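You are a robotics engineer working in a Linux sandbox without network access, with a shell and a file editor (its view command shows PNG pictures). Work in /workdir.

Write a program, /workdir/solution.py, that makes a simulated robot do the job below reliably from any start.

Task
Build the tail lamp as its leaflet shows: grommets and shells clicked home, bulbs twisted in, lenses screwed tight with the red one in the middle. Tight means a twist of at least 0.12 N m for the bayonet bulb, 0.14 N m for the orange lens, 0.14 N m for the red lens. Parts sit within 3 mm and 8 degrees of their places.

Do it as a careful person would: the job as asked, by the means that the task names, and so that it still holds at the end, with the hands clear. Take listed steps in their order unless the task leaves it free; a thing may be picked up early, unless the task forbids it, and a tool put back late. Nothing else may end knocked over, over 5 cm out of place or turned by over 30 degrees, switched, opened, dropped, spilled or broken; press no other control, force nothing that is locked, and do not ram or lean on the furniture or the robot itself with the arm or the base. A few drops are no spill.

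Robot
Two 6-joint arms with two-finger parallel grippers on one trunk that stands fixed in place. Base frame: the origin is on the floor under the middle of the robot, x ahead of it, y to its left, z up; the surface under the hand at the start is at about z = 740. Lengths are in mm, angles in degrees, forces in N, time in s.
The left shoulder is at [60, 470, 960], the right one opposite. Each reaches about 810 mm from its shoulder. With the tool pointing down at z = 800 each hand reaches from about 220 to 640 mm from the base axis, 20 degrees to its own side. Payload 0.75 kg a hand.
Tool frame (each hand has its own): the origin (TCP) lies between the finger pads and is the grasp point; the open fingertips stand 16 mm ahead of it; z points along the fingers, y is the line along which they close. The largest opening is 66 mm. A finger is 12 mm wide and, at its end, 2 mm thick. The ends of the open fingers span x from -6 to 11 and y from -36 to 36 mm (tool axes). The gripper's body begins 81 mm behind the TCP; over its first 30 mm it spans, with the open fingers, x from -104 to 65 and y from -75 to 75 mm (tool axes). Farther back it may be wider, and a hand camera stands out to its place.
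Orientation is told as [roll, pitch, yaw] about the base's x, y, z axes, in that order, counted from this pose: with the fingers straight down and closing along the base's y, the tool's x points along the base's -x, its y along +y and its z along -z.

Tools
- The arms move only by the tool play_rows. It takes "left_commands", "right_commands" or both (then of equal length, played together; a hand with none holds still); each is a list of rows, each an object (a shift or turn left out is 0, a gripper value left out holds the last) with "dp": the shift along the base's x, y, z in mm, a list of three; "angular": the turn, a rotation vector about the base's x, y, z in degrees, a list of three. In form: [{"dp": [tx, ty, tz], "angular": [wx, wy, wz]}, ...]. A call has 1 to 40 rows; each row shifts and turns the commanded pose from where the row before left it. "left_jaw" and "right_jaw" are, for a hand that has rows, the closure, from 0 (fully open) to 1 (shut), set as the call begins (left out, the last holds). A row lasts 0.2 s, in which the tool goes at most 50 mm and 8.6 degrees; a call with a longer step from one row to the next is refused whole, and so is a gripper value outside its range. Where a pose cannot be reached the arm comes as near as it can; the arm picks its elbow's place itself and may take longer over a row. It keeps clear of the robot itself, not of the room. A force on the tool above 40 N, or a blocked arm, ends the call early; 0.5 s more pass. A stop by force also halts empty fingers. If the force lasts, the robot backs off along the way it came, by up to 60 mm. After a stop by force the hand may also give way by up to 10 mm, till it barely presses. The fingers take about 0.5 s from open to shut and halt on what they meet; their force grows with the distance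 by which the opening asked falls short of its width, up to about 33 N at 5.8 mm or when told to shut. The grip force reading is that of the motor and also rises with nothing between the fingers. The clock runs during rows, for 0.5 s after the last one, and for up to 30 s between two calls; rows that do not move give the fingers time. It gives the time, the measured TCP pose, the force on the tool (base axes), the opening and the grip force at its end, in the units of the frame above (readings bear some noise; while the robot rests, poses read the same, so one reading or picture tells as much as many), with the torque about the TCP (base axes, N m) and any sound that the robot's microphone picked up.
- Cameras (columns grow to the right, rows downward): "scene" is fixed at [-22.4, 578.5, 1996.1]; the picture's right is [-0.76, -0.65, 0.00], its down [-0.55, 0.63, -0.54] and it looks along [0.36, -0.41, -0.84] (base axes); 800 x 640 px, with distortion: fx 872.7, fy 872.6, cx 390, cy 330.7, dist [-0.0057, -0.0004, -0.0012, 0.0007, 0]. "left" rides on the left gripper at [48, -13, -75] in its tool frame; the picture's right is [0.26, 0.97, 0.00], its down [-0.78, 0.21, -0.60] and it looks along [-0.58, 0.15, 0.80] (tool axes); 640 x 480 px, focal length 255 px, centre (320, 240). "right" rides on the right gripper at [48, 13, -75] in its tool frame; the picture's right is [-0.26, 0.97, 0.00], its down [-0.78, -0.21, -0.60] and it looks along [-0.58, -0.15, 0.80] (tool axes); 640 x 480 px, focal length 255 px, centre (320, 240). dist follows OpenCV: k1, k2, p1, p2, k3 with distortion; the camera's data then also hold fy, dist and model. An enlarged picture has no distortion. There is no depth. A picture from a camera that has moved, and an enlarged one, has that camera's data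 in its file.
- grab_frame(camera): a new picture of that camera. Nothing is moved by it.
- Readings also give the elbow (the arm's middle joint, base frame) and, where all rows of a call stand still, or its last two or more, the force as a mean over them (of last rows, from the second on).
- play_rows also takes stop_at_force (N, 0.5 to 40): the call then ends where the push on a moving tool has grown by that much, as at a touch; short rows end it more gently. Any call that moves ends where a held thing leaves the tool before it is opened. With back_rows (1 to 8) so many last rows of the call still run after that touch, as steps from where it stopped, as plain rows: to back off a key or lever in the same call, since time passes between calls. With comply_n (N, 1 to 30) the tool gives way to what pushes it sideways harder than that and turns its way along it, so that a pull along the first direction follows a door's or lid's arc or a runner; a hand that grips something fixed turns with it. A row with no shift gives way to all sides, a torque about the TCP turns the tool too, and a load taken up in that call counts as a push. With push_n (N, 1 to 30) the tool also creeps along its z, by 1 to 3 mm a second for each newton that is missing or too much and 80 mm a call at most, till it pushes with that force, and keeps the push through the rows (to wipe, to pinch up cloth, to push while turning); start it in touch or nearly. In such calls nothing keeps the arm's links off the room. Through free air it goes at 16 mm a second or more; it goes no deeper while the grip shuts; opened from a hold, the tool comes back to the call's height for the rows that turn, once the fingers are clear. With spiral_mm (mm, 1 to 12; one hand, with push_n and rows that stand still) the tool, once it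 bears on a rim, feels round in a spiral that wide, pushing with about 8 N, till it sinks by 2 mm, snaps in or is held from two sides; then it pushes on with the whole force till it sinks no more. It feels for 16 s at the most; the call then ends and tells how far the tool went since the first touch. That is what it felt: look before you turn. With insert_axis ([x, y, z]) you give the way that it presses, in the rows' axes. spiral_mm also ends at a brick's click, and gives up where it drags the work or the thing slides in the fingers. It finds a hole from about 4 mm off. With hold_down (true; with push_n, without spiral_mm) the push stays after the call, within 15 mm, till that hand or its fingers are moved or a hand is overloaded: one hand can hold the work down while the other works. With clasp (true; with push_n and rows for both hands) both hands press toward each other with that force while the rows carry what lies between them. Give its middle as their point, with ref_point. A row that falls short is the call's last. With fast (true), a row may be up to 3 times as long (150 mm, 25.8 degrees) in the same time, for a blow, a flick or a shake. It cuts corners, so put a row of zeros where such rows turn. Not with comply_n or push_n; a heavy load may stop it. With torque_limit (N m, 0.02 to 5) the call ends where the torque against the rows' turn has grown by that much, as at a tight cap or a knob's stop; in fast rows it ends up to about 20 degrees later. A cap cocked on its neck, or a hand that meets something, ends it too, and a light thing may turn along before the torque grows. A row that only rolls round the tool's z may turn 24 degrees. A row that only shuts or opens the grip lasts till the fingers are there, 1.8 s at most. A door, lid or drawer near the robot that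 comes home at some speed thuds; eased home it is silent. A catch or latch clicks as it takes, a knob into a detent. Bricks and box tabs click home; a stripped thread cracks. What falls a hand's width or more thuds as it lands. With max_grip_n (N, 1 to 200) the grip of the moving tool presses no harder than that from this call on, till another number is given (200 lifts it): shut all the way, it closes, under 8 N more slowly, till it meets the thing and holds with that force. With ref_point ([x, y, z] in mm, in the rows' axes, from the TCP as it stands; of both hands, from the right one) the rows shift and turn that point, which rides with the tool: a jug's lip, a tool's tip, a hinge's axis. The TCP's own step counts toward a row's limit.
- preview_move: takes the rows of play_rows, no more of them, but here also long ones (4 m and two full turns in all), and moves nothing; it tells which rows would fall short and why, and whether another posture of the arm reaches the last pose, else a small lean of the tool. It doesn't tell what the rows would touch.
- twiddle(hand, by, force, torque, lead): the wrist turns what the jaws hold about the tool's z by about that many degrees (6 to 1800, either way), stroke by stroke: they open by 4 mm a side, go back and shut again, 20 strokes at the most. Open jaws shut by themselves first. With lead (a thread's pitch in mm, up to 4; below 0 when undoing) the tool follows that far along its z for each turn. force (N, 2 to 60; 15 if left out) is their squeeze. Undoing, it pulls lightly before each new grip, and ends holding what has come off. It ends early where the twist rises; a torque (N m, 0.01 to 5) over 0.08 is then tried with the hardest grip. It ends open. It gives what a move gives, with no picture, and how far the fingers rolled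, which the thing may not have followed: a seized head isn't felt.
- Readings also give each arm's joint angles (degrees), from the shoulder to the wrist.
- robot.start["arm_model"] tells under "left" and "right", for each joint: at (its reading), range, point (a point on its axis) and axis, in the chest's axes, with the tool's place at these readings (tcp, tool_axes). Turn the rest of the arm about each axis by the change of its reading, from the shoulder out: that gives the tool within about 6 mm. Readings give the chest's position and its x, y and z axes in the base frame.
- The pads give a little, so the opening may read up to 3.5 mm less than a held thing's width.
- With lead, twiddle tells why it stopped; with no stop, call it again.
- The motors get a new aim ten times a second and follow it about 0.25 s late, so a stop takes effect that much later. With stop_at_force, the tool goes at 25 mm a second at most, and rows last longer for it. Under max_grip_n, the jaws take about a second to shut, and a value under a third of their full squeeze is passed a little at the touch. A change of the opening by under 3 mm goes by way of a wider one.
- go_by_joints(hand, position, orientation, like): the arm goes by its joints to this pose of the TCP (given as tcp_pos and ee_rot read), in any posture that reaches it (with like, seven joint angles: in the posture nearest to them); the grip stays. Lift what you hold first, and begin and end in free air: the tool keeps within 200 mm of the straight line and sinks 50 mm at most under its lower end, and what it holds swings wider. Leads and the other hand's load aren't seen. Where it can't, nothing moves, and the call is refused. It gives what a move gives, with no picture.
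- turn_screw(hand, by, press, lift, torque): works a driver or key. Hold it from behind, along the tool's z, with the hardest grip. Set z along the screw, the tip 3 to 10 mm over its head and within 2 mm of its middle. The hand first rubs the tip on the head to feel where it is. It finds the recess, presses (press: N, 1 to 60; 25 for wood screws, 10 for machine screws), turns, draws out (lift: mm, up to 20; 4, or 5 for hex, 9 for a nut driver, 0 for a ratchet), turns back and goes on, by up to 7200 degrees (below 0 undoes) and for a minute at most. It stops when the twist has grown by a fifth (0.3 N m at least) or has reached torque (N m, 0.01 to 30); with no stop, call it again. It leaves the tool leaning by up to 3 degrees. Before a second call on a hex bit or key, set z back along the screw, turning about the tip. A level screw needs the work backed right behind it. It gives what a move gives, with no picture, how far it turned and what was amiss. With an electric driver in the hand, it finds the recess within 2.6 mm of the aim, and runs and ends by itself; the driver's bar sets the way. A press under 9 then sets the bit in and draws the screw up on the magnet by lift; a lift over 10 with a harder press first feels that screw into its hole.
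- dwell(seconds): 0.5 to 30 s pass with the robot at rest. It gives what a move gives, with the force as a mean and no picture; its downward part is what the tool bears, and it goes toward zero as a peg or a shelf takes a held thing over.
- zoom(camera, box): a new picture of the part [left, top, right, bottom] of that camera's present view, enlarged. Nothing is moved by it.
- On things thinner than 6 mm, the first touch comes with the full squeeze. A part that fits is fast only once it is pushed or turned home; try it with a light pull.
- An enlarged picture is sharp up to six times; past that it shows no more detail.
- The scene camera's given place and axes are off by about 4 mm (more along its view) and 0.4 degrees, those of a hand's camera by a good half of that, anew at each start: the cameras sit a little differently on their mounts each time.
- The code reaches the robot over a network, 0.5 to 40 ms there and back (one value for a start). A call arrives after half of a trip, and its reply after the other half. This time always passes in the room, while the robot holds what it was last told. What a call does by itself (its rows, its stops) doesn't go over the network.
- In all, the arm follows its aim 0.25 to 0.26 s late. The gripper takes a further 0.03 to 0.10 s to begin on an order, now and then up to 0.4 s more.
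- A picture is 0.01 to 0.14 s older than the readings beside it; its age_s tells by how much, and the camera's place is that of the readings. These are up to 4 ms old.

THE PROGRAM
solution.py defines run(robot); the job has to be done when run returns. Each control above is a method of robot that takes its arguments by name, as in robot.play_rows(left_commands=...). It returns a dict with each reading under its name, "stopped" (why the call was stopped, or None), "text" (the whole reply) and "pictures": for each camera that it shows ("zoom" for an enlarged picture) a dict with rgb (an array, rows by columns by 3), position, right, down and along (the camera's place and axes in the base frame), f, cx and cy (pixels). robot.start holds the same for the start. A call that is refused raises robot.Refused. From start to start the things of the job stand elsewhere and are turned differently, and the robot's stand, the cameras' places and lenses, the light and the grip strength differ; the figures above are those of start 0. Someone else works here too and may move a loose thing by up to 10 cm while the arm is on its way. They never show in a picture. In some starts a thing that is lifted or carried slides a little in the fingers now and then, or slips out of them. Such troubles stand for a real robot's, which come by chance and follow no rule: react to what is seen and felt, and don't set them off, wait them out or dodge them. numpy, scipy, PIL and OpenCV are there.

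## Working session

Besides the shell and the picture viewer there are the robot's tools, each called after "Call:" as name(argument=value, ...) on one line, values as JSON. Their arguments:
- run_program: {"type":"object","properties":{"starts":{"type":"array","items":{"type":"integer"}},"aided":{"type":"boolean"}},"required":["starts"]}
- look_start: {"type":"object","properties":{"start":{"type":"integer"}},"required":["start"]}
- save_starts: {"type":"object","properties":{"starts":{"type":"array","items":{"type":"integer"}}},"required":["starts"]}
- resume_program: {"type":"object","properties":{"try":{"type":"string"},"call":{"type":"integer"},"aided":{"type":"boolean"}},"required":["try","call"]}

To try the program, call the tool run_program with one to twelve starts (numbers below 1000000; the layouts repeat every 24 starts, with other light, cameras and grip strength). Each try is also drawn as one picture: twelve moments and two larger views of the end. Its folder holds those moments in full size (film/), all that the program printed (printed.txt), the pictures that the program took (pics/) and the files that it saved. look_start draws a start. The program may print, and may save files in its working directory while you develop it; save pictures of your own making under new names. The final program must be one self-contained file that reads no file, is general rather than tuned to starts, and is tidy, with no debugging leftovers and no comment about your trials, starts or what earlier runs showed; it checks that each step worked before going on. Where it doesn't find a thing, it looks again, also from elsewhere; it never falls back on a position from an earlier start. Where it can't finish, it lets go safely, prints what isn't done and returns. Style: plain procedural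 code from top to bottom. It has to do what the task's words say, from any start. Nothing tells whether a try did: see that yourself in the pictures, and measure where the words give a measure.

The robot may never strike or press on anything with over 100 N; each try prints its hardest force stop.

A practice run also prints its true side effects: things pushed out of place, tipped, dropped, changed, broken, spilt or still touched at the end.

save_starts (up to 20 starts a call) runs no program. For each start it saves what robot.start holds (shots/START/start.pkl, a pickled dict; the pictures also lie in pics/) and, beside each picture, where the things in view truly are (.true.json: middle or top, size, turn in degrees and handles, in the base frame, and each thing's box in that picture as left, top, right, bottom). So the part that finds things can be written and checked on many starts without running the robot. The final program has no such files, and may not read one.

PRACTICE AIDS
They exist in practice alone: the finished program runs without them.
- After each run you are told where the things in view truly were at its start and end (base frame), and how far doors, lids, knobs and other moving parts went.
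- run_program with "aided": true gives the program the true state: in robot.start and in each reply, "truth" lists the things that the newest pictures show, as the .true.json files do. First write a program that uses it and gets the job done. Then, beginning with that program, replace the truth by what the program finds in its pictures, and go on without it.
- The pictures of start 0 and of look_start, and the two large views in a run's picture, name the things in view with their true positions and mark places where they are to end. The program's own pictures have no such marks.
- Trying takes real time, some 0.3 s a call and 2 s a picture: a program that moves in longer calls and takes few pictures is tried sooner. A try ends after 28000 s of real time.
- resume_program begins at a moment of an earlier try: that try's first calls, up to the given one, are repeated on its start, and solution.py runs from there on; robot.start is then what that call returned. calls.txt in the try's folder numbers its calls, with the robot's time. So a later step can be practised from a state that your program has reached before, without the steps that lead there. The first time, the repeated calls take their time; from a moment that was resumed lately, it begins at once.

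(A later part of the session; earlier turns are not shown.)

```bash
cd /workdir && sed -n 520,1080p solution.py
```

```text
    return np.vstack(out)


def gradient_field(view, blur):
    """Brightness gradients, with strong and weak edges counting about alike."""
    grey = cv2.GaussianBlur(np.sqrt(view.image.mean(2) + 4), (0, 0), blur)
    field = np.dstack([cv2.Sobel(grey, -1, 1, 0), cv2.Sobel(grey, -1, 0, 1)]) / 8
    return field / (np.linalg.norm(field, axis=2, keepdims=True) + 0.25) * ~view.mask[..., None]


def search_camera(w, view, samples):
    """The best estimate among places of the camera on a grid round the present one."""
    place, axes = seen_from(mount_pose(w, w.estimate, view.hand), np.zeros(3), np.eye(3))
    shifts = np.mgrid[-7:7.1:0.7, -7:7.1:0.7, -8:8.1].reshape(3, -1).T
    normal = projected(view, samples, (place, axes))[1]
    at = pixels(view, (place - shifts @ axes.T)[:, None] + samples[:, :3] @ axes.T)
    field = gradient_field(view, 1.5)
    score = (cv2.remap(field, at.astype(np.float32), None, cv2.INTER_LINEAR) * normal).sum(2).mean(1)
    estimate = w.estimate.copy()
    estimate[ARM[view.hand]][9:12] += shifts[(score - 0.001 * (shifts ** 2).sum(1)).argmax()]
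    return estimate


def calibrate_camera(w, view, search=False):
    """Learns from the fingers' outlines how the camera sits on the hand; tells whether they were found."""
    bare = SimpleNamespace(**{**vars(view), "mask": np.zeros_like(view.mask)})
    samples = finger_model(w, view)
    estimate, spread, found = fit(bare, lambda eye: samples,
                                  lambda x: seen_from(mount_pose(w, x, view.hand), np.zeros(3), np.eye(3)),
                                  w.estimate, w.spread, (3, 3, 2, 2),
                                  search_camera(w, bare, samples) if search else None)
    if found > 0.75:
        w.estimate, w.spread = estimate, spread
        view.mask = finger_mask(w, view)
    return found > 0.75


def plate_model(eye, built=()):
    """The plate's edges in its own frame, less those behind the tubes in built."""
    out, tubes, boxes = [], list(built), [([-34.9, -155, -3.3], [34.9, 155, 0])]
    for s in (-1, 1):
        z = -3.3 * (s * eye[0] > 35)
        out.append(line([s * 34.87, -155, z], [s * 34.87, 155, z], [s, 0, 0], 1, 70))
        z = -3.3 * (s * eye[1] > 155)
        out.append(line([-35, s * 154.95, z], [35, s * 154.95, z], [0, s, 0], 1, 20))
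        out.append(circle([0, s * 136, 0], 6.37, 0, 16))
        for y in (-41, 41):
            out.append(line([s * 30, y - 6, 3], [s * 30, y + 6, 3], [-s, 0, 0], -1, 8))
            out += [line([s * 31, y + k * 7, 3], [s * 46, y + k * 7, 3], [0, k, 0], -1, 8)
                    for k in (-1, 1) if k * (eye[1] - y) < 7]
            boxes.append(([s * 38.5 - 8.5, y - 6.7, -20], [s * 38.5 + 8.5, y + 6.7, 2.7]))
    for y in SOCKETS:
        centre = np.array([0, y, 0.0])
        flange = circle([0, y, 3.72], 12.5, -1, 36)
        out += [circle([0, y, 8.34], 22.06, 1), flanks(centre, 2.03, 14, 22, 0, eye),
                flange[flange[:, 6:9] @ (eye - centre) < 0.1 * np.linalg.norm(eye - centre)]]
        tubes += [(0, y, 22.06, 24.6, 0, 8.34), (0, y, -1, 12.5, 0, 3.72), (0, y, -1, 6.2, 0, 12),
                  (0, y, -1, 1.8, 0, 26)]
    samples = np.vstack(out)
    return samples[~hidden(samples[:, :3], eye, tubes, boxes)]


def search_plate(w, view, field, yaws, span):
    """The best estimate among plate poses on a grid round the present one."""
    camera, plate = camera_pose(w, w.estimate, view), w.estimate[PLATE]
    grid = np.stack(np.meshgrid(*[np.arange(-span, span + 1, 3.0)] * 2, [0.0]), -1).reshape(-1, 3)
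    best, estimate = -np.inf, w.estimate.copy()
    for yaw in plate[3] + yaws:
        pose = seen_from(camera, plate[:3], rz(yaw))
        samples = plate_model(-pose[1].T @ pose[0])
        samples = samples[samples[:, 9] != 0][::2]
        normal = projected(view, samples, pose)[1] * samples[:, 9:]
        at = pixels(view, (grid @ camera[1])[:, None] + (samples[:, :3] @ pose[1].T + pose[0]))
        score = (cv2.remap(field, at.astype(np.float32), None, cv2.INTER_LINEAR) * normal).sum((1, 2))
        if score.max() > best:
            best, estimate[PLATE] = score.max(), np.r_[plate[:3] + grid[score.argmax()], yaw]
    return estimate


def sight_plate(w, view, reaches, start=None):
    """Improves the estimate of the arm and the plate by one picture; gives the share of edges found."""
    size, plate, held = len(w.estimate), w.estimate[PLATE], w.arm[view.hand].held
    cover = w.built + ([thing(held.kind, tip_place(w, view.hand, held.tip))] if held else [])
    built = [tube_round(thing(part.kind, (part.place - plate[:3]) @ rz(plate[3])), 1) for part in cover]

    def pose_of(x):
        place, axes = camera_pose(w, x, view)
        camera = place + x[size:size + 3], turned(x[size + 3:]) @ axes
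        return seen_from(camera, x[PLATE][:3], rz(x[PLATE][3]))

    spread = np.diag(np.r_[np.zeros(size), [0.2] * 3, [0.12] * 3] ** 2)
    spread[:size, :size] = w.spread
    spread[ARM[view.hand], ARM[view.hand]] += np.diag(ARM_DRIFT) ** 2
    x, spread, found = fit(view, lambda eye: plate_model(eye, built), pose_of, np.r_[w.estimate, np.zeros(6)],
                           spread, reaches, None if start is None else np.r_[start, np.zeros(6)])
    if found > 0.55:
        w.estimate, w.spread = x[:size], spread[:size, :size]
    return found


def find_plate(w, hand):
    """Looks from one place after another till the hand's camera has made out the fingers and the plate."""
    side = -SIDE[hand]
    for x, y, z, swing in ((430, 70, 930, 30), (400, 20, 950, 0), (470, 120, 950, 50), (380, 130, 990, 10)):
        point = np.array([x, side * y, z], float)
        carry(w, hand, point, bearing(hand, point) + side * swing, 20, **jaw(hand, OPENING))
        view = look(w, hand)
        if calibrate_camera(w, view, search=True):
            span = 120 if w.spread[PLATE, PLATE][0, 0] > 900 else 36
            start = search_plate(w, view, gradient_field(view, 2.0), np.arange(-12, 13, 3.0), span)
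            if sight_plate(w, view, (10, 8, 8, 5, 5, 3, 3, 2), start) > 0.55:
                return
    raise Trouble("the base plate was not found")


def calibrate(w, hand):
    """Shows the plate to one hand's camera from several sides."""
    side = -SIDE[hand]
    find_plate(w, hand)
    for x, y, z, swing, tilt, gap in ((-15, 90, 75, 60, 0, 54), (-15, 110, 55, -55, 0, 60), (0, -60, 60, 0, 35, 66),
                                      (-10, 20, 50, 30, 25, 54)):
        point = on_plate(w, x, side * y, z)
        carry(w, hand, point, bearing(hand, point) + side * swing, tilt, level=835, **jaw(hand, gap))
        view = look(w, hand)
        calibrate_camera(w, view)
        sight_plate(w, view, (12, 8, 8, 5, 3, 2, 2))


def park(w, hand):
    point = np.array([300.0, -SIDE[hand] * 420, 930.0])
    carry(w, hand, point, bearing(hand, point), 0, level=880)


def call_on(w, hand):
    """Clears the way for this hand."""
    if w.working != hand:
        park(w, w.working)
    w.working = hand


# ---------------------------------------------------------------- the parts
# Heights count from a part's underside, and those on the plate from the plate's top.
#   width: the opening read when it is held; grip: where it is pinched; stands: where its underside lies at first
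#   entry: where it first meets what guides it; free: where it may be let go; seat: where it ends
#   bodies: convex outlines as (radius, height) corners; rings: edges on top; tubes: what hides other edges
#   sunk: how much of it is hidden at its seat; vague: by what share its outline may seem too wide or narrow
#   toppled: by how much it leans once it has fallen over, and how high the middle of its underside then lies
#   colour: bounds of its brightness, log(red / green) and log(green / blue), all against the table's grey

GROMMET = SimpleNamespace(
    name="grommet", radius=11, height=16, width=20.6, grip=11.5, stands=(750,), entry=0, free=-2.5, seat=-4,
    bodies=[[(11, 4.3), (11, 14), (8.8, 16)]], rings=[(3, 16, 1), (8.8, 16, 0), (11, 14, 0)],
    tubes=[(-1, 10.8, 4.3, 13.9), (-1, 8.6, 13, 15.9)],
    sunk=4.5, vague=0.01, count=2, toppled=(50, 5), colour=[(0, 0.6), (-0.15, 0.15), (-0.2, 0.2)])
SPRING = SimpleNamespace(
    name="spring", radius=8.7, height=14, width=15.7, grip=8, stands=(748,), entry=12, free=6, seat=3.8,
    bodies=[[(8.55, 0.8), (8.55, 13.2)]], rings=[(7, 13.25, 0)], tubes=[],
    sunk=0, vague=0.04, count=3, toppled=(90, 8.5), colour=[(0.2, 1.2), (-0.1, 0.25), (-0.1, 0.45)])
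DISC = SimpleNamespace(
    name="rivet disc", radius=13, height=6, width=24.4, grip=2.5, stands=(756, 748), entry=26, free=21, seat=17.8,
    bodies=[[(12.4, 0), (12.9, 0.6), (12.9, 5.2), (12.1, 6)]], rings=[(2.5, 6, 0)], tubes=[],
    sunk=0, vague=0.005, count=3, toppled=None, colour=[(0.1, 1.1), (0.08, 0.6), (-0.1, 0.45)])
SHELL = SimpleNamespace(
    name="shell", radius=15.5, height=39, width=30, grip=21, stands=(748,), entry=24, free=2, seat=0,
    bodies=[[(15.55, 0), (15.55, 25.8), (14.3, 26.9)], [(10.05, 27), (10.05, 38), (9.5, 38.8)]],
    rings=[(15.55, 25.8, 0), (8.65, 38.8, 0)], tubes=[(-1, 9.6, 27, 38), (-1, 15.1, 0, 25.5)],
    sunk=3, vague=0.005, count=3, toppled=(90, 15.5), colour=[(0.2, 1.4), (-0.12, 0.2), (-0.12, 0.3)])
REFLECTOR = SimpleNamespace(
    name="reflector", radius=21.5, height=14, width=41.3, grip=10, stands=(TABLE,), entry=39, free=37, seat=27,
    bodies=[[(21.55, 0), (21.55, 13.75)]], rings=[(21.55, 13.75, -1), (20.3, 13.75, 1), (10.65, 1.5, 0)],
    tubes=[(20.5, 21.3, 0, 13.5)],
    sunk=0, vague=0.005, count=3, toppled=None, colour=[(0.35, 1.6), (-0.1, 0.1), (-0.15, 0.15)])
BULB = SimpleNamespace(
    name="bulb", radius=9.5, height=37, width=17.2, grip=26, stands=(744,), entry=39, free=32, seat=25,
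    bodies=[[(7.5, 0), (7.5, 17.1)], [(7.5, 17.1), (9.5, 22.8), (9.45, 28.8), (6.4, 34.4), (2, 36.9)]], rings=[],
    tubes=[(-1, 7.2, 0, 16.8)],
    sunk=15, vague=0.015, count=3, toppled=(85, 7.5), colour=[(0.65, 1.5), (-0.08, 0.16), (-0.1, 0.35)])
ORANGE_LENS = SimpleNamespace(
    name="orange lens", radius=28.5, height=68, width=55.6, grip=44, stands=(TABLE,), entry=8.5, free=5.5, seat=4,
    bodies=[[(28, 0), (28, 53), (26.3, 58.4), (22.6, 63.4), (17.2, 66.3), (9, 67.8)]], rings=[], tubes=[],
    sunk=4, vague=0.005, count=2, toppled=(90, 28), colour=[(0.3, 1.1), (0.35, 1.0), (0.6, 4)])
RED_LENS = SimpleNamespace(**{**vars(ORANGE_LENS), "name": "red lens", "count": 1,
                              "colour": [(0.15, 0.9), (0.9, 4), (-0.8, 0.4)]})
PEDESTAL = SimpleNamespace(radius=9, height=6, grip=0)
LENSES = (ORANGE_LENS, RED_LENS)
KINDS = {"left": (SHELL, DISC, SPRING), "right": (ORANGE_LENS, RED_LENS, REFLECTOR, GROMMET, BULB)}
ALL_KINDS = (ORANGE_LENS, RED_LENS, REFLECTOR, SHELL, DISC, GROMMET, BULB, SPRING)


def thing(kind, place, toward=0.0, lean=0.0):
    """A part with the middle of its underside at place, and its top leaning toward some heading."""
    return SimpleNamespace(kind=kind, place=np.array(place, float), toward=toward, lean=lean, merit=2.0)


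def axes_of(part):
    return rz(part.toward) @ ry(part.lean)


def along(part, height):
    """The point of a part's axis so far from its underside."""
    return part.place + height * axes_of(part)[:, 2]


def middle_of(part):
    return along(part, part.kind.height / 2)


def top_of(part):
    """The height of a part's highest point."""
    return along(part, part.kind.height)[2] + part.kind.radius * np.sin(np.radians(part.lean))


def moved(part, change):
    """The part once its middle has shifted (x, y, z) and it has swung and leant further by change."""
    out = thing(part.kind, part.place, part.toward + change[3], part.lean + change[4])
    out.place += middle_of(part) + change[:3] - middle_of(out)
    return out


def leaning(part, lean, rise):
    """The part leaning by so much towards each side in turn, its middle over the same spot and its underside risen."""
    lift = rise + part.kind.height / 2 * (np.cos(np.radians(lean)) - 1)
    return [moved(part, [0, 0, lift, toward, lean]) for toward in range(0, 360, 15)]


def crowded(part, others):
    return any(apart(middle_of(part), middle_of(other)) < part.kind.radius + other.kind.radius - 3 for other in others)


def slant_of(kind):
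    """By how much a part may lean when it is let go, and still tip onto its underside."""
    return min(55 * kind.radius / kind.height, 24)


def tube_round(part, margin):
    return (*part.place[:2], -1, part.kind.radius + margin, part.place[2], part.place[2] + part.kind.height + margin)


def without(parts, part):
    return [other for other in parts if other is not part]


def outline(profile, eye, count=56):
    """Samples along the silhouette of a convex turned body with these (radius, height) corners."""
    angle = np.arange(48) * np.pi / 24
    points = np.vstack([np.c_[r * np.cos(angle), r * np.sin(angle), z + 0 * angle] for r, z in profile])
    ray = points.mean(0) - eye
    axes = np.linalg.svd(ray[None])[2]
    flat = (points - eye) @ axes[1:].T / ((points - eye) @ ray)[:, None] * (ray @ ray)
    order = cv2.convexHull(flat.astype(np.float32), returnPoints=False)[:, 0]
    order = np.r_[order, order[0]]
    length = np.r_[0, np.cumsum(np.linalg.norm(np.diff(flat[order], axis=0), axis=1) + 1e-9)]
    at = (np.arange(count) + 0.5) / count * length[-1]
    place = np.array([np.interp(at, length, column) for column in points[order].T]).T
    direction = np.diff(points[order], axis=0)[np.searchsorted(length, at) - 1]
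    direction /= np.linalg.norm(direction, axis=1)[:, None] + 1e-9
    normal = np.cross(direction, place - eye)
    normal *= (np.sign((normal * (place - points.mean(0))).sum(1)) / (np.linalg.norm(normal, axis=1) + 1e-9))[:, None]
    return np.c_[place, direction, normal, np.zeros(count)]


def part_model(kind, eye, sunk=0):
    """The edges of an upright part, in a frame at the middle of its underside, less those in a hole so deep."""
    samples = [outline(body, eye) for body in kind.bodies]
    samples += [circle([0, 0, z], r, sign, int(16 + 1.5 * r)) for r, z, sign in kind.rings]
    samples = np.vstack(samples)
    return samples[~hidden(samples[:, :3], eye, [(0, 0, *tube) for tube in kind.tubes]) & (samples[:, 2] > sunk - 0.01)]


# ---------------------------------------------------------------- planning

def hand_shape(gap):
    """Points on the fingers and the gripper's body, in tool axes from the pinch."""
    share = np.linspace(0, 1, 10)[:, None, None]
    finger = np.vstack([(share * np.array(hull)[first] + (1 - share) * np.array(hull)[second]).reshape(-1, 3)
                        for hull in FINGER_HULLS for first, second in [np.triu_indices(len(hull), 1)]])
    finger = np.unique(finger.round(), axis=0) + [0, gap / 2, 0]
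    body = np.mgrid[-104:66:13, -75:76:15, -81:-112:-30].reshape(3, -1).T
    camera = np.mgrid[36:61:12, -26:27:13, -70:-69].reshape(3, -1).T
    return np.vstack([finger, finger * [1, -1, 1], body, camera]) - PAD


def over_plate(w, points, margin):
    plate = w.estimate[PLATE]
    return (abs((points - plate[:3]) @ rz(plate[3]))[..., :2] < [35 + margin, 155 + margin]).all(-1)


def clearance(w, shape, point, axes):
    """The least room between the hand, pinching at point, and what stands round it."""
    points = point + shape @ axes.T
    least = (points[:, 2] - np.where(over_plate(w, points, 20), PLATE_TOP + 8, TABLE + 15))[shape[:, 2] < -60].min()
    if not over_plate(w, point, 0):
        beside = over_plate(w, points, 0) & (points[:, 2] < PLATE_TOP + 3)
        least = -5 if beside.any() else least
    for other in w.loose + w.built + w.holders:
        pinch = along(other, other.kind.grip)
        if 8 < apart(pinch, point) < 190:
            aside = np.linalg.norm(points[:, :2] - pinch[:2], axis=1) - other.kind.radius
            least = min(least, np.maximum(aside, points[:, 2] - top_of(other)).min())
    return least


def open_gap(kind):
    return min(2 * kind.radius + 12, OPENING)


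def best_heading(w, hand, kind, point, tilt, headings=None):
    """The merit and the heading of the best way to pinch a part at this point with this tilt."""
    shape, ahead = hand_shape(open_gap(kind)), bearing(hand, point)
    best = -np.inf, 0.0
    for swing in sorted(range(-90, 91, 10) if headings is None else around(np.array(headings) - ahead), key=abs):
        poses = [joints_for(w, hand, point + rise * UP, ahead + swing, tilt + more)
                 for rise, more in ((0, 0), (0, -1), (45, -2))]
        ease = min(poses[0][4], 32) / 4 - 8 - max(poses[1][1] - 66, 0) - abs(swing) / 25
        if all(within_reach(q) for q in poses) and 9 + ease > best[0]:
            room = clearance(w, shape, point, attitude(ahead + swing, tilt))
            if room > 1.5:
                best = max(best, (min(2 * room - 8, 4 + room / 3, 9) + ease, ahead + swing))
    return best


def best_hold(w, hand, part, tilt, slant=0):
    """The merit, heading and tilt for taking a part so that it is upright, but for slant, at this tilt."""
    lean, point = max(part.lean - slant, 0), along(part, part.kind.grip)
    ways = [([part.toward], tilt - lean), ([part.toward + 180], tilt + lean)] if part.lean else [(None, tilt)]
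    return max((*best_heading(w, hand, part.kind, point, first, headings), first) for headings, first in ways)


def plan_move(w, parts, goal, slant=0):
    """The best way for either hand to take one of the parts to goal, or None."""
    best = None
    for tilt in sorted(range(-52, 72, 3) if any(part.lean for part in parts) else range(2, 66, 3), key=abs):
        for hand in HANDS:
            cost = abs(tilt) / 5 + 0.5 * (hand != w.working)
            least = best.merit + cost if best else -np.inf
            at_goal = best_hold(w, hand, thing(parts[0].kind, goal), tilt)[0] if least < 9 else -np.inf
            for part in parts if at_goal > least else []:
                merit, heading, first = best_hold(w, hand, part, tilt, slant)
                if min(merit, at_goal) > least:
                    least = min(merit, at_goal)
                    best = SimpleNamespace(merit=least - cost, hand=hand, part=part, heading=heading, tilt=first,
                                           goal=goal)
    return best


def free_spots(w, kind):
    """Bare spots of the table that both hands can reach."""
    spots = [np.array([x, y, TABLE]) for x in (370, 320) for y in (30, 80, -20, -70)]
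    spots += [np.array([x, y, TABLE]) for x, y in ((520, -220), (570, -190), (530, -300), (590, -260), (590, -340))]
    return [spot for spot in spots
            if all(apart(spot, other.place) > kind.radius + other.kind.radius + 32 for other in w.loose)
            and all(apart(spot, holder.place) > kind.radius + 50 for holder in w.holders)]


def plan_fetch(w, kind, goal):
    """The next move that brings a part of this kind to goal: straight there, by way of a free spot,
    or by first setting aside what stands in the way."""
    parts = [part for part in w.loose if part.kind is kind]
    best = plan_move(w, parts, goal)
    if best:
        return best
    for slant in (0, slant_of(kind)):
        for spot in free_spots(w, kind):
            relay = plan_move(w, [thing(kind, spot)], goal) and plan_move(w, parts, spot, slant)
            if relay:
                return relay
    for other in w.loose:
        cleared = SimpleNamespace(**{**vars(w), "loose": without(w.loose, other)})
        if other.kind is not kind and min(apart(other.place, part.place) for part in parts) < 160 \
                and any(plan_move(cleared, parts, place) for place in [goal] + free_spots(w, kind)[:1]):
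            for spot in free_spots(w, other.kind):
                aside = apart(spot, other.place) > 100 and plan_move(w, [other], spot)
                if aside:
                    return aside
    return None


# ---------------------------------------------------------------- finding parts

WIDE = [100, 0, 540, 330]


def close_look(w, hand, point, radius):
    """An enlarged picture of a ball round point."""
    arm = w.arm[hand]
    place = seen_from(camera_pose(w, w.estimate, SimpleNamespace(hand=hand, q=arm.q)), point, np.eye(3))[0]
    half = np.array([4 / 3, 1]) * np.clip(radius * arm.f * np.linalg.norm(place) / place[2] ** 2, 42, 239)
    middle = np.clip(pixels(arm, place), half, [640, 480] - half)
    return look(w, hand, [int(v) for v in np.r_[middle - half, middle + half]])


def edge_field(view, blur):
    """The direction of the edges as a doubled angle, so that light on dark counts like dark on light."""
    image = cv2.GaussianBlur(np.sqrt(view.image + 4), (0, 0), blur)
    gx, gy = cv2.Sobel(image, -1, 1, 0) / 8, cv2.Sobel(image, -1, 0, 1) / 8
    field = np.dstack([(gx * gx - gy * gy).sum(2), 2 * (gx * gy).sum(2)])
    field /= (gx * gx + gy * gy).sum(2, keepdims=True) + 0.026 / blur ** 2
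    return cv2.GaussianBlur(field * ~view.mask[..., None], (0, 0), blur)


def match(view, field, samples, pose, shifts):
    """How well the edges follow the model at each of these shifts, given in the camera's axes."""
    normal = projected(view, samples, pose)[1]
    doubled = np.c_[normal[:, 0] ** 2 - normal[:, 1] ** 2, 2 * normal.prod(1)]
    at = pixels(view, shifts[:, None] + (samples[:, :3] @ pose[1].T + pose[0]))
    return (cv2.remap(field, at.astype(np.float32), None, cv2.INTER_LINEAR) * doubled).sum(2).mean(1)


def model_of(part):
    """The model of a part at its place; a bulb stands in a hole of its strip, and built parts sit in the plate."""
    kind, height = part.kind, part.place[2]
    sunk = 0 if part.lean else kind.sunk * (height > 760) + 10 * (kind is BULB and abs(height - BULB.stands[0]) < 1)
    return lambda eye: part_model(kind, eye, sunk)


def colours_at(view, camera, points):
    at = pixels(view, (points[None] - camera[0]) @ camera[1]).astype(np.float32)
    return cv2.remap(view.image, at, None, cv2.INTER_LINEAR, borderMode=cv2.BORDER_REPLICATE)[0] + 1


def colour_at(view, camera, points):
    return np.median(colours_at(view, camera, points), axis=0)


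def colour_fits(view, camera, part):
    kind, sample = part.kind, view.image[::6, ::6][~view.mask[::6, ::6]]
    grey = sample[(sample.min(1) > 0.62 * sample.max(1)) & (sample.max(1) > 55)]
    top = along(part, kind.height * (0.75 if kind.height > 30 else 0.6 if part.lean else 0.9))
    top = np.vstack([circle(top, kind.radius * share, 0, 16) for share in (0.45, 0.75)])
    colour = colour_at(view, camera, top[:, :3]) / (np.median(grey, axis=0) if len(grey) > 50 else 130)
    values = [colour.mean(), *-np.diff(np.log(colour))]
    return all(low < value < high for value, (low, high) in zip(values, kind.colour))


def candidates(view, camera, field, shapes):
    """The places on the table where the edges best follow one of these parts, the best first."""
    steps = np.arange(-15.2, 16, 1.6)
    shifts, out = grid(steps, steps, [0]), []
    for spot in grid(range(200, 860, 32), range(-560, 561, 32), [0]):
        place = seen_from(camera, spot + shapes[0].place, np.eye(3))[0]
        near = np.linalg.norm(place) < min(380, 1.7 * (camera[0][2] - TABLE))
        if near and place[2] > 40 and (abs(pixels(view, place) - [320, 240]) < [350, 270]).all():
            for shape in shapes:
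                pose = seen_from(camera, spot + shape.place, axes_of(shape))
                score = match(view, field, model_of(shape)(-pose[1].T @ pose[0]), pose, shifts @ camera[1])
                out.append((score.max(), moved(shape, np.r_[spot + shifts[score.argmax()], 0, 0])))
    return [(score, part) for score, part in sorted(out, key=lambda pair: -pair[0]) if score > 0.36]


def plausible(w, view, camera, part, others):
    """Whether a loose part could be there, among the others, and has the colour that the picture shows there."""
    return not (over_plate(w, middle_of(part), part.kind.radius / 2) or crowded(part, others)
                or hidden(middle_of(part)[None], camera[0], [tube_round(other, 1) for other in others + w.built])[0]
                or not colour_fits(view, camera, part))


def detect(w, view, kinds):
    """The upright loose parts of these kinds that the picture shows."""
    camera, field = camera_pose(w, w.estimate, view), edge_field(view, 0.8)
    parts = []
    for kind in kinds:
        for score, part in candidates(view, camera, field, [thing(kind, kind.stands[0] * UP)]):
            if plausible(w, view, camera, part, parts):
                part.place[:2], _, found = fit(view, model_of(part),
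                                               lambda x: seen_from(camera, np.r_[x, part.place[2]], np.eye(3)),
                                               part.place[:2], np.eye(2) * 4, (3, 2, 2))
                part.merit = score + found
                if part.merit > 1.2 and found > 0.55:
                    parts.append(part)
    return parts


def postures(kind, spot):
    """A part over this spot of the table in all the ways it may rest there."""
    part = thing(kind, np.r_[spot[:2], TABLE])
    return [part] + (leaning(part, *kind.toppled) if kind.toppled else [])


def seek_stray(w, view, kind):
    """Adds a part of this kind that the picture shows upright or toppled on the table, if a close look bears it out."""
    camera, tried = camera_pose(w, w.estimate, view), []
    for _, guess in candidates(view, camera, edge_field(view, 0.8 + kind.radius / 30), postures(kind, np.zeros(2))):
        ray = middle_of(guess) - camera[0]
        masked = over_plate(w, camera[0] + np.outer([1, (PLATE_TOP - camera[0][2]) / ray[2]], ray), 12).any()
        if len(tried) < 3 and not masked and plausible(w, view, camera, guess, w.loose + w.shunned + tried):
            tried.append(guess)
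            part, close = locate(w, view.hand, postures(kind, middle_of(guess)))
            if part.merit > 1.2 and not looks_empty(w, close, part):
                w.loose.append(part)
                return


def take_stock(w, view, kinds):
    """Brings the list of loose parts up to date with a picture."""
    seen = detect(w, view, kinds)
    for part in sorted(seen, key=lambda part: -part.merit):
        kind = part.kind
        if any(other.kind is kind and apart(part.place, other.place) < 9 for other in w.loose):
            continue
        unseen = [other for other in w.loose if other.kind is kind
                  and all(apart(other.place, shown.place) > 9 for shown in seen)]
        if missing(w, kind) > 0:
            w.loose.append(part)
        elif unseen and part.merit > 1.3:
            nearest = min(unseen, key=lambda other: apart(part.place, other.place))
            if apart(part.place, nearest.place) < 125 or part.merit > nearest.merit:
                w.loose = without(w.loose, nearest) + [part]


def missing(w, kind):
    return kind.count - sum(part.kind is kind for part in w.loose + w.built)


def survey(w, hand, kinds, centre, stray=False):
    """Looks over this hand's side of the table, outward from centre, till all parts of these kinds are known."""
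    call_on(w, hand)
    spots = [np.array([x, -SIDE[hand] * y]) for x in (290.0, 410.0, 540.0, 680.0) for y in (0, 120, 245, 370, 490)]
    for spot in sorted(spots, key=lambda spot: apart(spot, centre)):
        heading = bearing(hand, spot)
        for tilt in range(0, 45, 5):
            point = np.r_[spot, TABLE + 190] - rz(heading)[:, 0] * 190 * np.tan(np.radians(tilt + 12))
            if within_reach(joints_for(w, hand, point, heading, tilt)):
                carry(w, hand, point, heading, tilt, **jaw(hand, OPENING))
                view = look(w, hand, WIDE)
                take_stock(w, view, [kind for kind in ALL_KINDS if kind in KINDS[hand] or kind in kinds])
                if stray and missing(w, kinds[0]) > 0:
                    seek_stray(w, view, kinds[0])
                break
        if all(missing(w, kind) <= 0 for kind in kinds):
            return


def settle(view, model, pose_of, spread, trials, shifts, cost):
    """Searches the trial parameters, with shifts of the first three, for the best match and fits from there."""
    still = np.zeros(len(spread))
    scale = view.f / pose_of(still)[0][2]
    field = edge_field(view, max(0.8, 0.3 * scale))
    axes = jacobian(lambda x: pose_of(x)[0], still)[:, :3]
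    starts = []
    for trial in trials:
        pose = pose_of(trial)
        score = match(view, field, model(-pose[1].T @ pose[0]), pose, shifts @ axes.T)
        tried = trial + np.c_[shifts, np.zeros((len(shifts), len(spread) - 3))]
        score -= np.linalg.norm(tried * cost, axis=1)
        starts.append((score.max(), tried[score.argmax()]))
    best = -np.inf, still
    for _, start in sorted(starts, key=lambda pair: -pair[0])[:3]:
        x, _, found = fit(view, model, pose_of, start, np.diag(spread) ** 2,
                          [max(2, round(reach * scale)) for reach in (1.2, 0.9, 0.6, 0.5)])
        pose = pose_of(x)
        follows = match(view, field, model(-pose[1].T @ pose[0]), pose, np.zeros((1, 3)))[0]
        merit = found + follows - np.linalg.norm(x * cost)
        best = max(best, (merit, x), key=lambda pair: pair[0])
    return best


def grid(xs, ys, zs):
    return np.stack(np.meshgrid(xs, ys, zs), -1).reshape(-1, 3).astype(float)


def fitted(view, camera, part):
```

```bash
cd /workdir && sed -n 1080,1611p solution.py
```

```text
def fitted(view, camera, part):
    """The part shifted, and if it leans also turned, to where the picture shows it; its merit tells how well."""
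    steps, free = np.arange(-8.4, 8.5, 0.7), np.array([1, 1, 1, part.lean > 0, part.lean > 0])

    def pose_of(x):
        shifted = moved(part, x * free)
        return seen_from(camera, shifted.place, axes_of(shifted))

    merit, change = settle(view, model_of(part), pose_of, [3, 3, 2, 6, 3], [np.zeros(5)],
                           grid(steps, steps, [0]), 0.004)
    seen = moved(part, change * free)
    seen.merit = merit
    return seen


def locate(w, hand, guesses):
    """The part as a close look shows it, going by the best of these guesses, and the picture."""
    kind = guesses[0].kind
    view = close_look(w, hand, middle_of(guesses[0]), np.hypot(kind.radius, kind.height / 2) + 10)
    camera = camera_pose(w, w.estimate, view)
    return max((fitted(view, camera, guess) for guess in guesses), key=lambda part: part.merit), view


def footing(w, view, part):
    """The height of what a part rests on, and the part's place on it along the line of sight."""
    kind, place, camera = part.kind, part.place, camera_pose(w, w.estimate, view)
    ring = circle(place, kind.radius + 3, 0)[:, :3]
    red, _, blue = colour_at(view, camera, ring[~hidden(ring, camera[0], [tube_round(thing(kind, place), 1)])])
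    stands = kind.stands if red > 1.35 * blue else [TABLE]
    if over_plate(w, place, 0):
        stands = [place[2]]
    elif part.lean:
        stands = [stands[-1] + kind.toppled[1]]
    stand = min(stands, key=lambda z: abs(z - place[2] - 2))
    ray = middle_of(part) - camera[0]
    return stand, place + ray * (np.clip(place[2], stand - 1.5, stand + 1.5) - place[2]) / ray[2]


def looks_empty(w, view, part):
    """Whether a spring's outline shows no coils, or a bulb's something brown; edges alone don't tell."""
    camera, axes = camera_pose(w, w.estimate, view), axes_of(part)
    if part.kind is SPRING:
        coils = np.vstack([circle(z * UP, 7.8, 0)[:, :3] for z in range(2, 14, 2)])
        low, high = (np.log(colours_at(view, camera, part.place + (coils + rise * UP) @ axes.T).mean(1) + 4)
                     for rise in (0, 1.2))
        return np.percentile(abs(high - low), 70) < 0.15
    red, green, _ = colour_at(view, camera, part.place + circle(12 * UP, 4, 0)[:, :3] @ axes.T)
    return part.kind is BULB and red > 1.19 * green


def in_tool(held, change=np.zeros(5)):
    """The held part's pose in tool axes, once it has slid (ahead, aside, up) and leant (ahead, aside) by change."""
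    axes = turned([held.roll + change[4], 0, 0]) @ attitude(0, held.tilt + change[3]).T
    before = turned([held.roll, 0, 0]) @ attitude(0, held.tilt).T
    return held.tip + before @ (change[:3] + held.kind.grip * UP) - axes[:, 2] * held.kind.grip, axes


def sight_held(w, hand):
    """Measures how the held part sits in the fingers; gives how far it has shifted and how well it is seen."""
    held = w.arm[hand].held
    kind, mount = held.kind, mount_pose(w, w.estimate, hand)
    view = close_look(w, hand, tip_place(w, hand, held.tip + in_tool(held)[1][:, 2] * (kind.height / 2 - 3)),
                      np.hypot(kind.radius, kind.height / 2) + 10)

    def pose_of(x):
        place, axes = seen_from(mount, *in_tool(held, x))
        return place, axes * (1 + x[5])

    def model(eye):
        return part_model(kind, eye)

    rolls = (-4, -2, 0, 2, 4) if kind.height > 3 * kind.radius else (-2, 0, 2) if kind.height > 60 else (0,)
    lean = 2.0 if kind.vague < 0.02 else 0.05
    merit, x = settle(view, model, pose_of, [0.8, 0.4, 0.6, lean, lean, kind.vague],
                      [np.array([0, 0, 0, 0, roll, 0]) for roll in rolls],
                      grid(np.arange(-2, 2.1, 0.5), [-0.4, 0, 0.4], [-1, 0, 1]), [0.01, 0.02, 0.02, 0.004, 0.004, 1])
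    far_merit, far = settle(view, model, pose_of, [0.8, 0.4, 2, 2 * lean, lean, kind.vague],
                            [np.array([0, 0, 0, more, roll, 0]) for more in range(-24, 25, 4) for roll in rolls],
                            grid(np.arange(-5, 5.1, 0.7), [0], np.arange(-12, 5, 0.7)),
                            [0.015, 0.02, 0.004, 0.004, 0.004, 1])
    if far_merit > merit + 0.15:
        merit, x = far_merit, far
    if merit < 0.8:
        return 0.0, merit
    before, held.tip = held.tip, in_tool(held, x)[0]
    held.tilt, held.roll = held.tilt + x[3], held.roll + x[4]
    return np.linalg.norm(held.tip - before), merit


# ---------------------------------------------------------------- handling parts

GRIP, LIGHT_GRIP, FULL_GRIP = 25, 9, 200


def level_over(w):
    """The height at which a thing clears all that stands about."""
    return max([815] + [top_of(part) + 18 for part in w.loose + w.built])


def leave(w, hand, top):
    """Lifts the fingertips clear of something so high."""
    here = tip_place(w, hand)
    glide(w, hand, np.r_[here[:2], max(top + 22, here[2] + 5)], speed=10)


def let_go(w, hand, gap):
    slacken(w, hand, 3, **jaw(hand, gap))
    w.arm[hand].held = None


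def holding(w, hand):
    arm = w.arm[hand]
    return arm.held is not None and arm.gap > arm.held.kind.width - 6


def still_holding(w, hand):
    if not holding(w, hand):
        raise Trouble("the %s slipped out of the fingers" % w.arm[hand].held.kind.name)


def hover(w, plan):
    """Brings the open hand over the part, drawn back so that its camera sees it."""
    hand, pinch = plan.hand, along(plan.part, plan.part.kind.grip)
    rise = max(top_of(plan.part) + 22, 810) - pinch[2]
    for tilt in np.arange(plan.tilt, plan.tilt - 31, -3):
        point = pinch + rise * UP - np.clip(rise * np.tan(np.radians(tilt)), -45, 45) * rz(plan.heading)[:, 0]
        if joints_for(w, hand, point, plan.heading, tilt)[4] > 14:
            break
    carry(w, hand, point, plan.heading, tilt, level=level_over(w) + 15, **jaw(hand, OPENING))


def lift(w, hand):
    """Lifts the part just taken, first drawing it out from under the plate's edge."""
    held, plate = w.arm[hand].held, w.estimate[PLATE]
    here = tip_place(w, hand, held.tip)
    edge = on_plate(w, *np.clip(((here - plate[:3]) @ rz(plate[3]))[:2], [-35, -155], [35, 155]), 0)
    if 1 < apart(here, edge) < held.kind.radius + 4:
        here[:2] = edge[:2] + (here - edge)[:2] / apart(here, edge) * (held.kind.radius + 7)
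        glide(w, hand, here + 3 * UP, held.tip, speed=3)
    glide(w, hand, here + 22 * UP, held.tip, speed=6)


def grasp(w, plan):
    """Takes the part of the plan; False if it, or what stands round it, is no longer as it was."""
    hand, kind, arm = plan.hand, plan.part.kind, w.arm[plan.hand]
    hover(w, plan)
    part, view = locate(w, hand, [plan.part])
    w.loose = without(w.loose, plan.part)
    if part.merit < 0.9:
        view = look(w, hand)
        take_stock(w, view, ALL_KINDS)
        if missing(w, kind) > 0:
            seek_stray(w, view, kind)
        return False
    stand, place = footing(w, view, part)
    part.place = np.r_[place[:2], stand]
    w.loose.append(part)
    point, heading = along(part, kind.grip) + place - part.place, plan.heading + part.toward - plan.part.toward
    if kind is DISC and stand < DISC.stands[0]:
        point[2] += 1.8 + 3 * np.sin(np.radians(plan.tilt))
    if kind in LENSES:
        point += 6 * np.sin(np.radians(plan.tilt)) * rz(heading)[:, 0]  # leaning fingers reach well past the middle
    take_stock(w, look(w, hand), KINDS["left" if place[1] > 0 else "right"])
    if clearance(w, hand_shape(open_gap(kind)), point, attitude(heading, plan.tilt)) < -1:
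        return False
    glide(w, hand, point + 9 * UP, lean=(heading, plan.tilt), **jaw(hand, open_gap(kind)))
    approach(w, hand, point, within=0.7)
    if apart(tip_place(w, hand), point) < 3 and tip_place(w, hand)[2] < point[2] + 2.5:
        slacken(w, hand, 5, **jaw(hand, 0), max_grip_n=GRIP)
        if abs(arm.gap - kind.width) < 3:
            tcp, axes = true_pose(w.estimate, hand, arm.q)
            arm.held = SimpleNamespace(kind=kind, tip=(place - tcp) @ axes * [1, 0, 1], roll=0.0,
                                       tilt=arm.tilt + part.lean * np.cos(np.radians(heading - part.toward)))
            w.loose = without(w.loose, part)
            lift(w, hand)
            return True
        let_go(w, hand, open_gap(kind))
    leave(w, hand, top_of(part))
    return False


def overhang(arm):
    """How far the held part's rim hangs below the middle of its underside."""
    return arm.held.kind.radius * abs(np.sin(np.radians(arm.held.tilt - arm.tilt)))


def best_stand(w, hand, goal, slant):
    """The merit, heading and tilt of the best way to hold the held part at goal, upright but for at most slant."""
    held = w.arm[hand].held
    ways = [best_hold(w, hand, thing(held.kind, goal), held.tilt + more) for more in np.linspace(-slant, slant, 9)]
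    return max((merit - abs(tilt - held.tilt), heading, tilt) for merit, heading, tilt in ways)


def bring_over(w, hand, goal, rise, slant=8):
    """Carries the held part to so high above goal."""
    arm = w.arm[hand]
    merit, heading, tilt = best_stand(w, hand, goal, slant)
    if merit == -np.inf:
        raise Trouble("the %s has turned in the fingers" % arm.held.kind.name)
    carry(w, hand, *reaching(w, hand, goal + rise * UP, heading, tilt, arm.held.tip), arm.held.tip,
          level=level_over(w) + overhang(arm))
    still_holding(w, hand)


def line_up(w, hand, point):
    """Brings the held part's underside upright onto point, looking at it till it sits still."""
    arm = w.arm[hand]
    held = arm.held
    for _ in range(3):
        glide(w, hand, point + 6 * UP, held.tip, lean=(arm.heading, held.tilt))
        approach(w, hand, point, held.tip, within=0.5)
        still_holding(w, hand)
        shift = sight_held(w, hand)[0] if held.kind.vague < 0.02 else 0
        if shift < 1.2:
            break
    if shift > 0.3:
        approach(w, hand, point, held.tip, within=0.5)


def sink(w, hand, point, tip, force, steer=0.75):
    """Lowers tip to point, or till it bears with this force; gives by how much it fell short."""
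    for _ in range(20):
        error = point - tip_place(w, hand, tip)
        if error[2] > -0.6 or w.arm[hand].load > force:
            break
        aside = np.linalg.norm(error[:2])
        down = np.clip(error[2], -2.5 if aside < 1 else -1.2, -1.2)
        nudge(w, hand, np.r_[error[:2] * np.clip(1 - 0.3 / (aside + 1e-6), 0, steer), down], tip)
    return -error[2]


def set_down(w, hand, spot):
    """Stands the held part on the table; where the arm cannot hold it upright, it tips home as it is let go."""
    arm, held = w.arm[hand], w.arm[hand].held
    for _ in range(2):
        bring_over(w, hand, spot, 35, slant_of(held.kind) + 3)
        if sight_held(w, hand)[0] < 2.5:
            break
    approach(w, hand, spot + (overhang(arm) + 5) * UP, held.tip, within=1.5)
    sink(w, hand, spot + (overhang(arm) - 1.5) * UP, held.tip, 5, steer=0)
    let_go(w, hand, open_gap(held.kind))
    w.loose.append(thing(held.kind, spot))
    leave(w, hand, TABLE + held.kind.height)


def fetch(w, kind, goal):
    """Takes up a part of this kind in such a way that it can be put at goal; gives the hand."""
    for _ in range(7):
        if not any(part.kind is kind for part in w.loose):
            for hand in sorted(HANDS, key=lambda hand: hand != w.working):
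                if missing(w, kind) > 0:
                    survey(w, hand, [kind], tip_place(w, w.working), stray=True)
        if not any(part.kind is kind for part in w.loose):
            raise Trouble("no %s was found within reach" % kind.name)
        plan = plan_fetch(w, kind, goal)
        if plan is None:
            w.shunned += [part for part in w.loose if part.kind is kind]
            w.loose = [part for part in w.loose if part.kind is not kind]
            raise Trouble("no %s can be reached" % kind.name)
        call_on(w, plan.hand)
        if grasp(w, plan):
            if plan.goal is goal:
                return plan.hand
            set_down(w, plan.hand, plan.goal)
    raise Trouble("no %s could be picked up" % kind.name)


def insert(w, hand, y):
    """Lowers the held part into its guide, as far as it has to be led, feeling for the way in.

    What goes onto a shell is held lightly, so that it gives way instead of prising the shell off."""
    arm = w.arm[hand]
    held, kind = arm.held, arm.held.kind
    force, stride = (4, 0.8) if kind in (REFLECTOR, BULB) else (6, 1.2)
    leeway = 0.8 if kind in (GROMMET, REFLECTOR) else 1.8
    clear = kind.entry + (45 if kind in LENSES else 22)
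    bring_over(w, hand, on_plate(w, 0, y, kind.seat), clear - kind.seat)
    if kind in (REFLECTOR, BULB):
        slacken(w, hand, 3, max_grip_n=LIGHT_GRIP)
    for attempt in range(3):
        sight_plate(w, look(w, hand, WIDE), (5, 4, 3, 2))
        if sight_held(w, hand)[1] < 0.5:
            raise Trouble("the %s is askew in the fingers" % kind.name)
        if kind in LENSES:
            approach(w, hand, on_plate(w, 0, y, REFLECTOR.seat + REFLECTOR.height + 4), held.tip, within=1.2)
        line_up(w, hand, on_plate(w, 0, y, kind.entry + 3))
        for step in np.array([(0, 0), (1, 0), (0, 1), (-1, 0), (0, -1), (2, 0), (-2, 0)]) * stride * (1 + attempt / 2):
            point = on_plate(w, 0, y, kind.free) + rz(arm.heading)[:, :2] @ step
            if step.any():
                if kind is GROMMET:
                    slacken(w, hand)
                nudge(w, hand, (point - tip_place(w, hand, held.tip)) * [1, 1, 0], held.tip)
            entered = sink(w, hand, point, held.tip, force + attempt) < leeway
            still_holding(w, hand)
            if entered and kind is BULB:
                sight_held(w, hand)
                entered = sink(w, hand, point, held.tip, force + attempt) < leeway
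            if entered:
                return
        glide(w, hand, on_plate(w, 0, y, clear), held.tip)
    raise Trouble("the %s does not go in" % kind.name)


def push_till_click(w, hand, tip, snaps):
    while w.snaps == snaps and w.arm[hand].load < 18 and tip_place(w, hand)[2] > PLATE_TOP + 8:
        push(w, hand, 2.5, tip)


def check_seated(w, hand, kind, y, doubtful=False):
    """Counts a part as built if a close look shows it in its place."""
    part = thing(kind, on_plate(w, 0, y, kind.seat))
    seen, view = locate(w, hand, [part])
    in_place = seen.merit - apart(seen.place, part.place) / 10 > 0.86 and abs(seen.place[2] - part.place[2]) < 5
    if in_place and not (doubtful and (seen.merit < 1.08 or looks_empty(w, view, part))):
        part.y = y
        w.built.append(part)


def check_cocked(w, hand, y):
    """Counts a grommet as loose if a close look shows it standing or leaning on the rim of its hole."""
    part = thing(GROMMET, on_plate(w, 0, y, 0))
    seen = locate(w, hand, [part] + leaning(part, 14, -1) + leaning(part, 28, 0) + leaning(part, *GROMMET.toppled))[0]
    if seen.merit > 1:
        w.loose.append(seen)


def built(w, kind, y):
    return next((part for part in w.built if part.kind is kind and part.y == y), None)


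def put_in(w, kind, y):
    """Puts one part in its place on the plate, unless a part that is unaccounted for is already there."""
    top = on_plate(w, 0, y, kind.seat + kind.height)
    if not built(w, kind, y) and missing(w, kind) > 0:
        check_seated(w, come_above(w, top), kind, y, doubtful=True)
        if kind is GROMMET and not built(w, kind, y):
            check_cocked(w, w.working, y)
    if built(w, kind, y):
        return
    hand = fetch(w, kind, on_plate(w, 0, y, kind.seat))
    snaps = w.snaps
    insert(w, hand, y)
    if kind is SHELL:
        push_till_click(w, hand, w.arm[hand].held.tip, snaps)
    if w.popped and kind in LENSES:
        raise Trouble("a shell came loose under the lens")
    let_go(w, hand, open_gap(kind))
    leave(w, hand, top[2])
    w.clicked[kind.name, y] = w.snaps > snaps
    check_seated(w, hand, kind, y)
    if kind is SPRING and not built(w, kind, y):
        bear_on(w, hand, kind, y)
        leave(w, hand, top[2] + 8)
        check_seated(w, hand, kind, y)
    if not built(w, kind, y):
        raise Trouble("the %s is not in its place" % kind.name)


# ---------------------------------------------------------------- pressing and twisting

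def plan_stroke(w, point, spans):
    """The hand, the first heading, the span and the tilt for turning a part at point."""
    ways = [(span - 6 * tilt, hand, bearing(hand, point) + span / 2, span, tilt)
            for span in spans for hand in HANDS for tilt in range(35)]
    for _, hand, first, span, tilt in sorted(ways, reverse=True):
        if all(within_reach(joints_for(w, hand, point + 4 * UP, first - turn, tilt)) for turn in (0, span / 2, span)):
            return hand, first, span, tilt
    raise Trouble("a socket is out of reach")


def come_over(w, hand, point, heading, tilt):
    """Brings the open hand to a point over the plate and takes the plate's bearings anew."""
    call_on(w, hand)
    carry(w, hand, point, heading, tilt, level=level_over(w) + 10, **jaw(hand, OPENING))
    sight_plate(w, look(w, hand, WIDE), (5, 4, 3, 2))


def come_above(w, top):
    """Brings the hand that can stand most upright there above a part's top; gives the hand."""
    hand, heading, _, tilt = plan_stroke(w, top + 4 * UP, [0])
    come_over(w, hand, top + 40 * UP, heading, tilt)
    return hand


def bear_on(w, hand, kind, y):
    """Sets the fingertips lightly on the top of the part at this place."""
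    top = on_plate(w, 0, y, kind.seat + kind.height)
    gap = {GROMMET.name: 0, SPRING.name: 12, SHELL.name: 16.5, REFLECTOR.name: 39.5}[kind.name]
    glide(w, hand, top + 10 * UP, END, **jaw(hand, gap))
    approach(w, hand, top + 3 * UP, END)
    sink(w, hand, top - 0.5 * UP, END, 4)


def press(w, part):
    """Presses on a part's top with the fingertips; tells whether it clicked."""
    kind, hand, snaps = part.kind, w.working, w.snaps
    top = part.place + kind.height * UP
    if apart(tip_place(w, hand), top) > 15 or w.arm[hand].tilt > 33:
        hand = come_above(w, top)
    bear_on(w, hand, kind, part.y)
    push_till_click(w, hand, END, snaps)
    leave(w, hand, top[2] + 21 * (kind is REFLECTOR))
    return w.snaps > snaps


def click_home(w, kind, y):
    if not w.clicked.get((kind.name, y)) and not press(w, built(w, kind, y)):
        raise Trouble("the %s did not click" % kind.name)
    w.clicked[kind.name, y] = True


def mend(w, y):
    """Presses home again what was heard to come loose, beginning nearest to y."""
    for place in sorted(SOCKETS + HOLES, key=lambda place: abs(place - y)) * 2:
        part = built(w, REFLECTOR, place) or built(w, SHELL, place) or built(w, GROMMET, place)
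        if w.popped and part and not any(built(w, kind, place) for kind in LENSES):
            press(w, part)
    if w.popped:
        raise Trouble("a part has come loose")


def tighten(w, kind, y):
    """Turns a part clockwise, stroke by stroke and bearing down lightly, till it resists enough."""
    if kind is BULB:
        spans, strokes, stride, pitch, torque = (110, 100), 3, 10, 0, 0.2
    else:
        spans, strokes, stride, pitch, torque = (150, 120, 100, 80), 12, 15, 2, 0.235
    height, gap = kind.seat + kind.grip + (kind is BULB), min(2 * kind.radius + 9, OPENING)
    hand, first, span, tilt = plan_stroke(w, on_plate(w, 0, y, height), spans)
    arm = w.arm[hand]
    come_over(w, hand, on_plate(w, 0, y, kind.seat + kind.height + 22), first, tilt)
    point = on_plate(w, 0, y, height)
    twists = [0, 0]
    for stroke in range(strokes):
        glide(w, hand, point + (3 if stroke else 8) * UP, lean=(first, tilt), **jaw(hand, gap))
        approach(w, hand, point, within=0.5)
        slacken(w, hand, 5, **jaw(hand, 0), max_grip_n=GRIP)
        if abs(arm.gap - kind.width) > 3:
            raise Trouble("the %s is not in its socket" % kind.name)
        tcp, axes = true_pose(w.estimate, hand, arm.q)
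        tip = (point - tcp) @ axes * [1, 0, 1]
        axis, turn = tip_place(w, hand, tip), 0
        while turn < span and np.mean(twists[-2:]) < torque:
            turn = min(turn + (stride if twists[-1] < 0.13 else 6), span)
            squeeze = dict(jaw(hand, 0), max_grip_n=FULL_GRIP) if kind is BULB and twists[-1] > 0.1 else {}
            glide(w, hand, axis - pitch * turn / 360 * UP, tip, lean=(first - turn, tilt), lead=yielding(w, hand, 4.5),
                  **squeeze)
            twists.append(arm.twist)
        let_go(w, hand, gap)
        if np.mean(twists[-2:]) >= torque:
            leave(w, hand, point[2] - kind.grip + kind.height)
            return
    raise Trouble("the %s does not get tight" % kind.name)


# ---------------------------------------------------------------- the job

def free_hand(w):
    """Gets the working hand clear and empty after a mishap."""
    hand = w.working
    arm, place = w.arm[hand], tip_place(w, hand)
    if not holding(w, hand):
        let_go(w, hand, min(arm.gap + 10, OPENING))
    glide(w, hand, np.r_[place[:2], max(place[2], level_over(w) + 15 + 45 * holding(w, hand))], speed=10)
    take_aim(w, hand)
    if holding(w, hand):
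        spots = free_spots(w, arm.held.kind) or [np.array([300.0, 0.0, TABLE])]
        set_down(w, hand, max(spots, key=lambda spot: best_stand(w, hand, spot, slant_of(arm.held.kind))[0]))


def persist(w, step, kind, y):
    """Does a step, and tries it afresh after a mishap."""
    for attempt in range(4):
        try:
            if attempt:
                free_hand(w)
                mend(w, y)
            step(w, kind, y)
            return mend(w, y)
        except Trouble:
            if attempt == 3:
                raise


def prepare(w):
    """Calibrates both arms on the plate and finds the parts."""
    for hand in HANDS:
        take_aim(w, hand)
    for hand in HANDS[::-1]:
        call_on(w, hand)
        calibrate(w, hand)
    for hand, centre in (("left", (440, 290)), ("right", (500, -240))):
        survey(w, hand, KINDS[hand], np.array(centre))
    w.holders = [thing(PEDESTAL, part.place) for part in w.loose if part.place[2] > TABLE]


def withdraw(w):
    """Puts down what is still held and takes the hand away."""
    for move in (free_hand, free_hand, lambda w: park(w, w.working)):
        try:
            if w.arm[w.working].held or move is not free_hand:
                move(w)
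        except (Trouble, w.robot.Refused) as trouble:
            print("While withdrawing:", trouble)


def leaflet():
    """The steps in the leaflet's order: what to do, with which kind of part, and where on the plate."""
    lenses = list(zip((ORANGE_LENS, RED_LENS, ORANGE_LENS), SOCKETS))
    return ([(step, GROMMET, y) for y in HOLES[::-1] for step in (put_in, click_home)]
            + [(put_in, kind, y) for kind in (SPRING, DISC) for y in SOCKETS[::-1]]
            + [(step, SHELL, y) for y in SOCKETS[::-1] for step in (put_in, click_home)]
            + [(put_in, kind, y) for kind in (REFLECTOR, BULB) for y in SOCKETS]
            + [(tighten, BULB, y) for y in SOCKETS]
            + [(put_in, kind, y) for kind, y in lenses]
            + [(tighten, kind, y) for kind, y in lenses[::-1]])


def run(robot):
    w, to_do = new_world(robot), leaflet()
    try:
        prepare(w)
        while to_do:
            persist(w, *to_do[0])
            to_do.pop(0)
        print("The tail lamp is built.")
    except (Trouble, robot.Refused) as trouble:
        print("Stopped:", trouble)
        for step, kind, y in to_do:
            side = "left" if y > 0 else "right" if y < 0 else "middle"
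            print("Not done: %s the %s %s" % (step.__name__.replace("_", " "), side, kind.name))
    withdraw(w)
```

```bash
cd /workdir && cat > tmp/mont2.py <<'EOF'
import sys,glob,os
from PIL import Image, ImageDraw
d=sys.argv[1]; lo,hi=int(sys.argv[2]),int(sys.argv[3]); out=sys.argv[4]; cols=int(sys.argv[5]) if len(sys.argv)>5 else 4
fs=sorted([f for f in glob.glob(d+'/pics/*.png') if lo<=int(os.path.basename(f).split('_')[0])<=hi],key=lambda f:int(os.path.basename(f).split('_')[0]))
W,H=400,300
rows=(len(fs)+cols-1)//cols
im=Image.new('RGB',(W*cols,H*rows))
for i,f in enumerate(fs):
    p=Image.open(f).convert('RGB'); p.thumbnail((W,H))
    ImageDraw.Draw(p).text((3,3),os.path.basename(f),fill=(255,255,0))
    im.paste(p,((i%cols)*W,(i//cols)*H))
im.save(out); print(len(fs),im.size)
EOF
python3 tmp/mont2.py runs/045_start82 354 439 tmp/m82a.png 4
```

```text
19 (1600, 1500)
```

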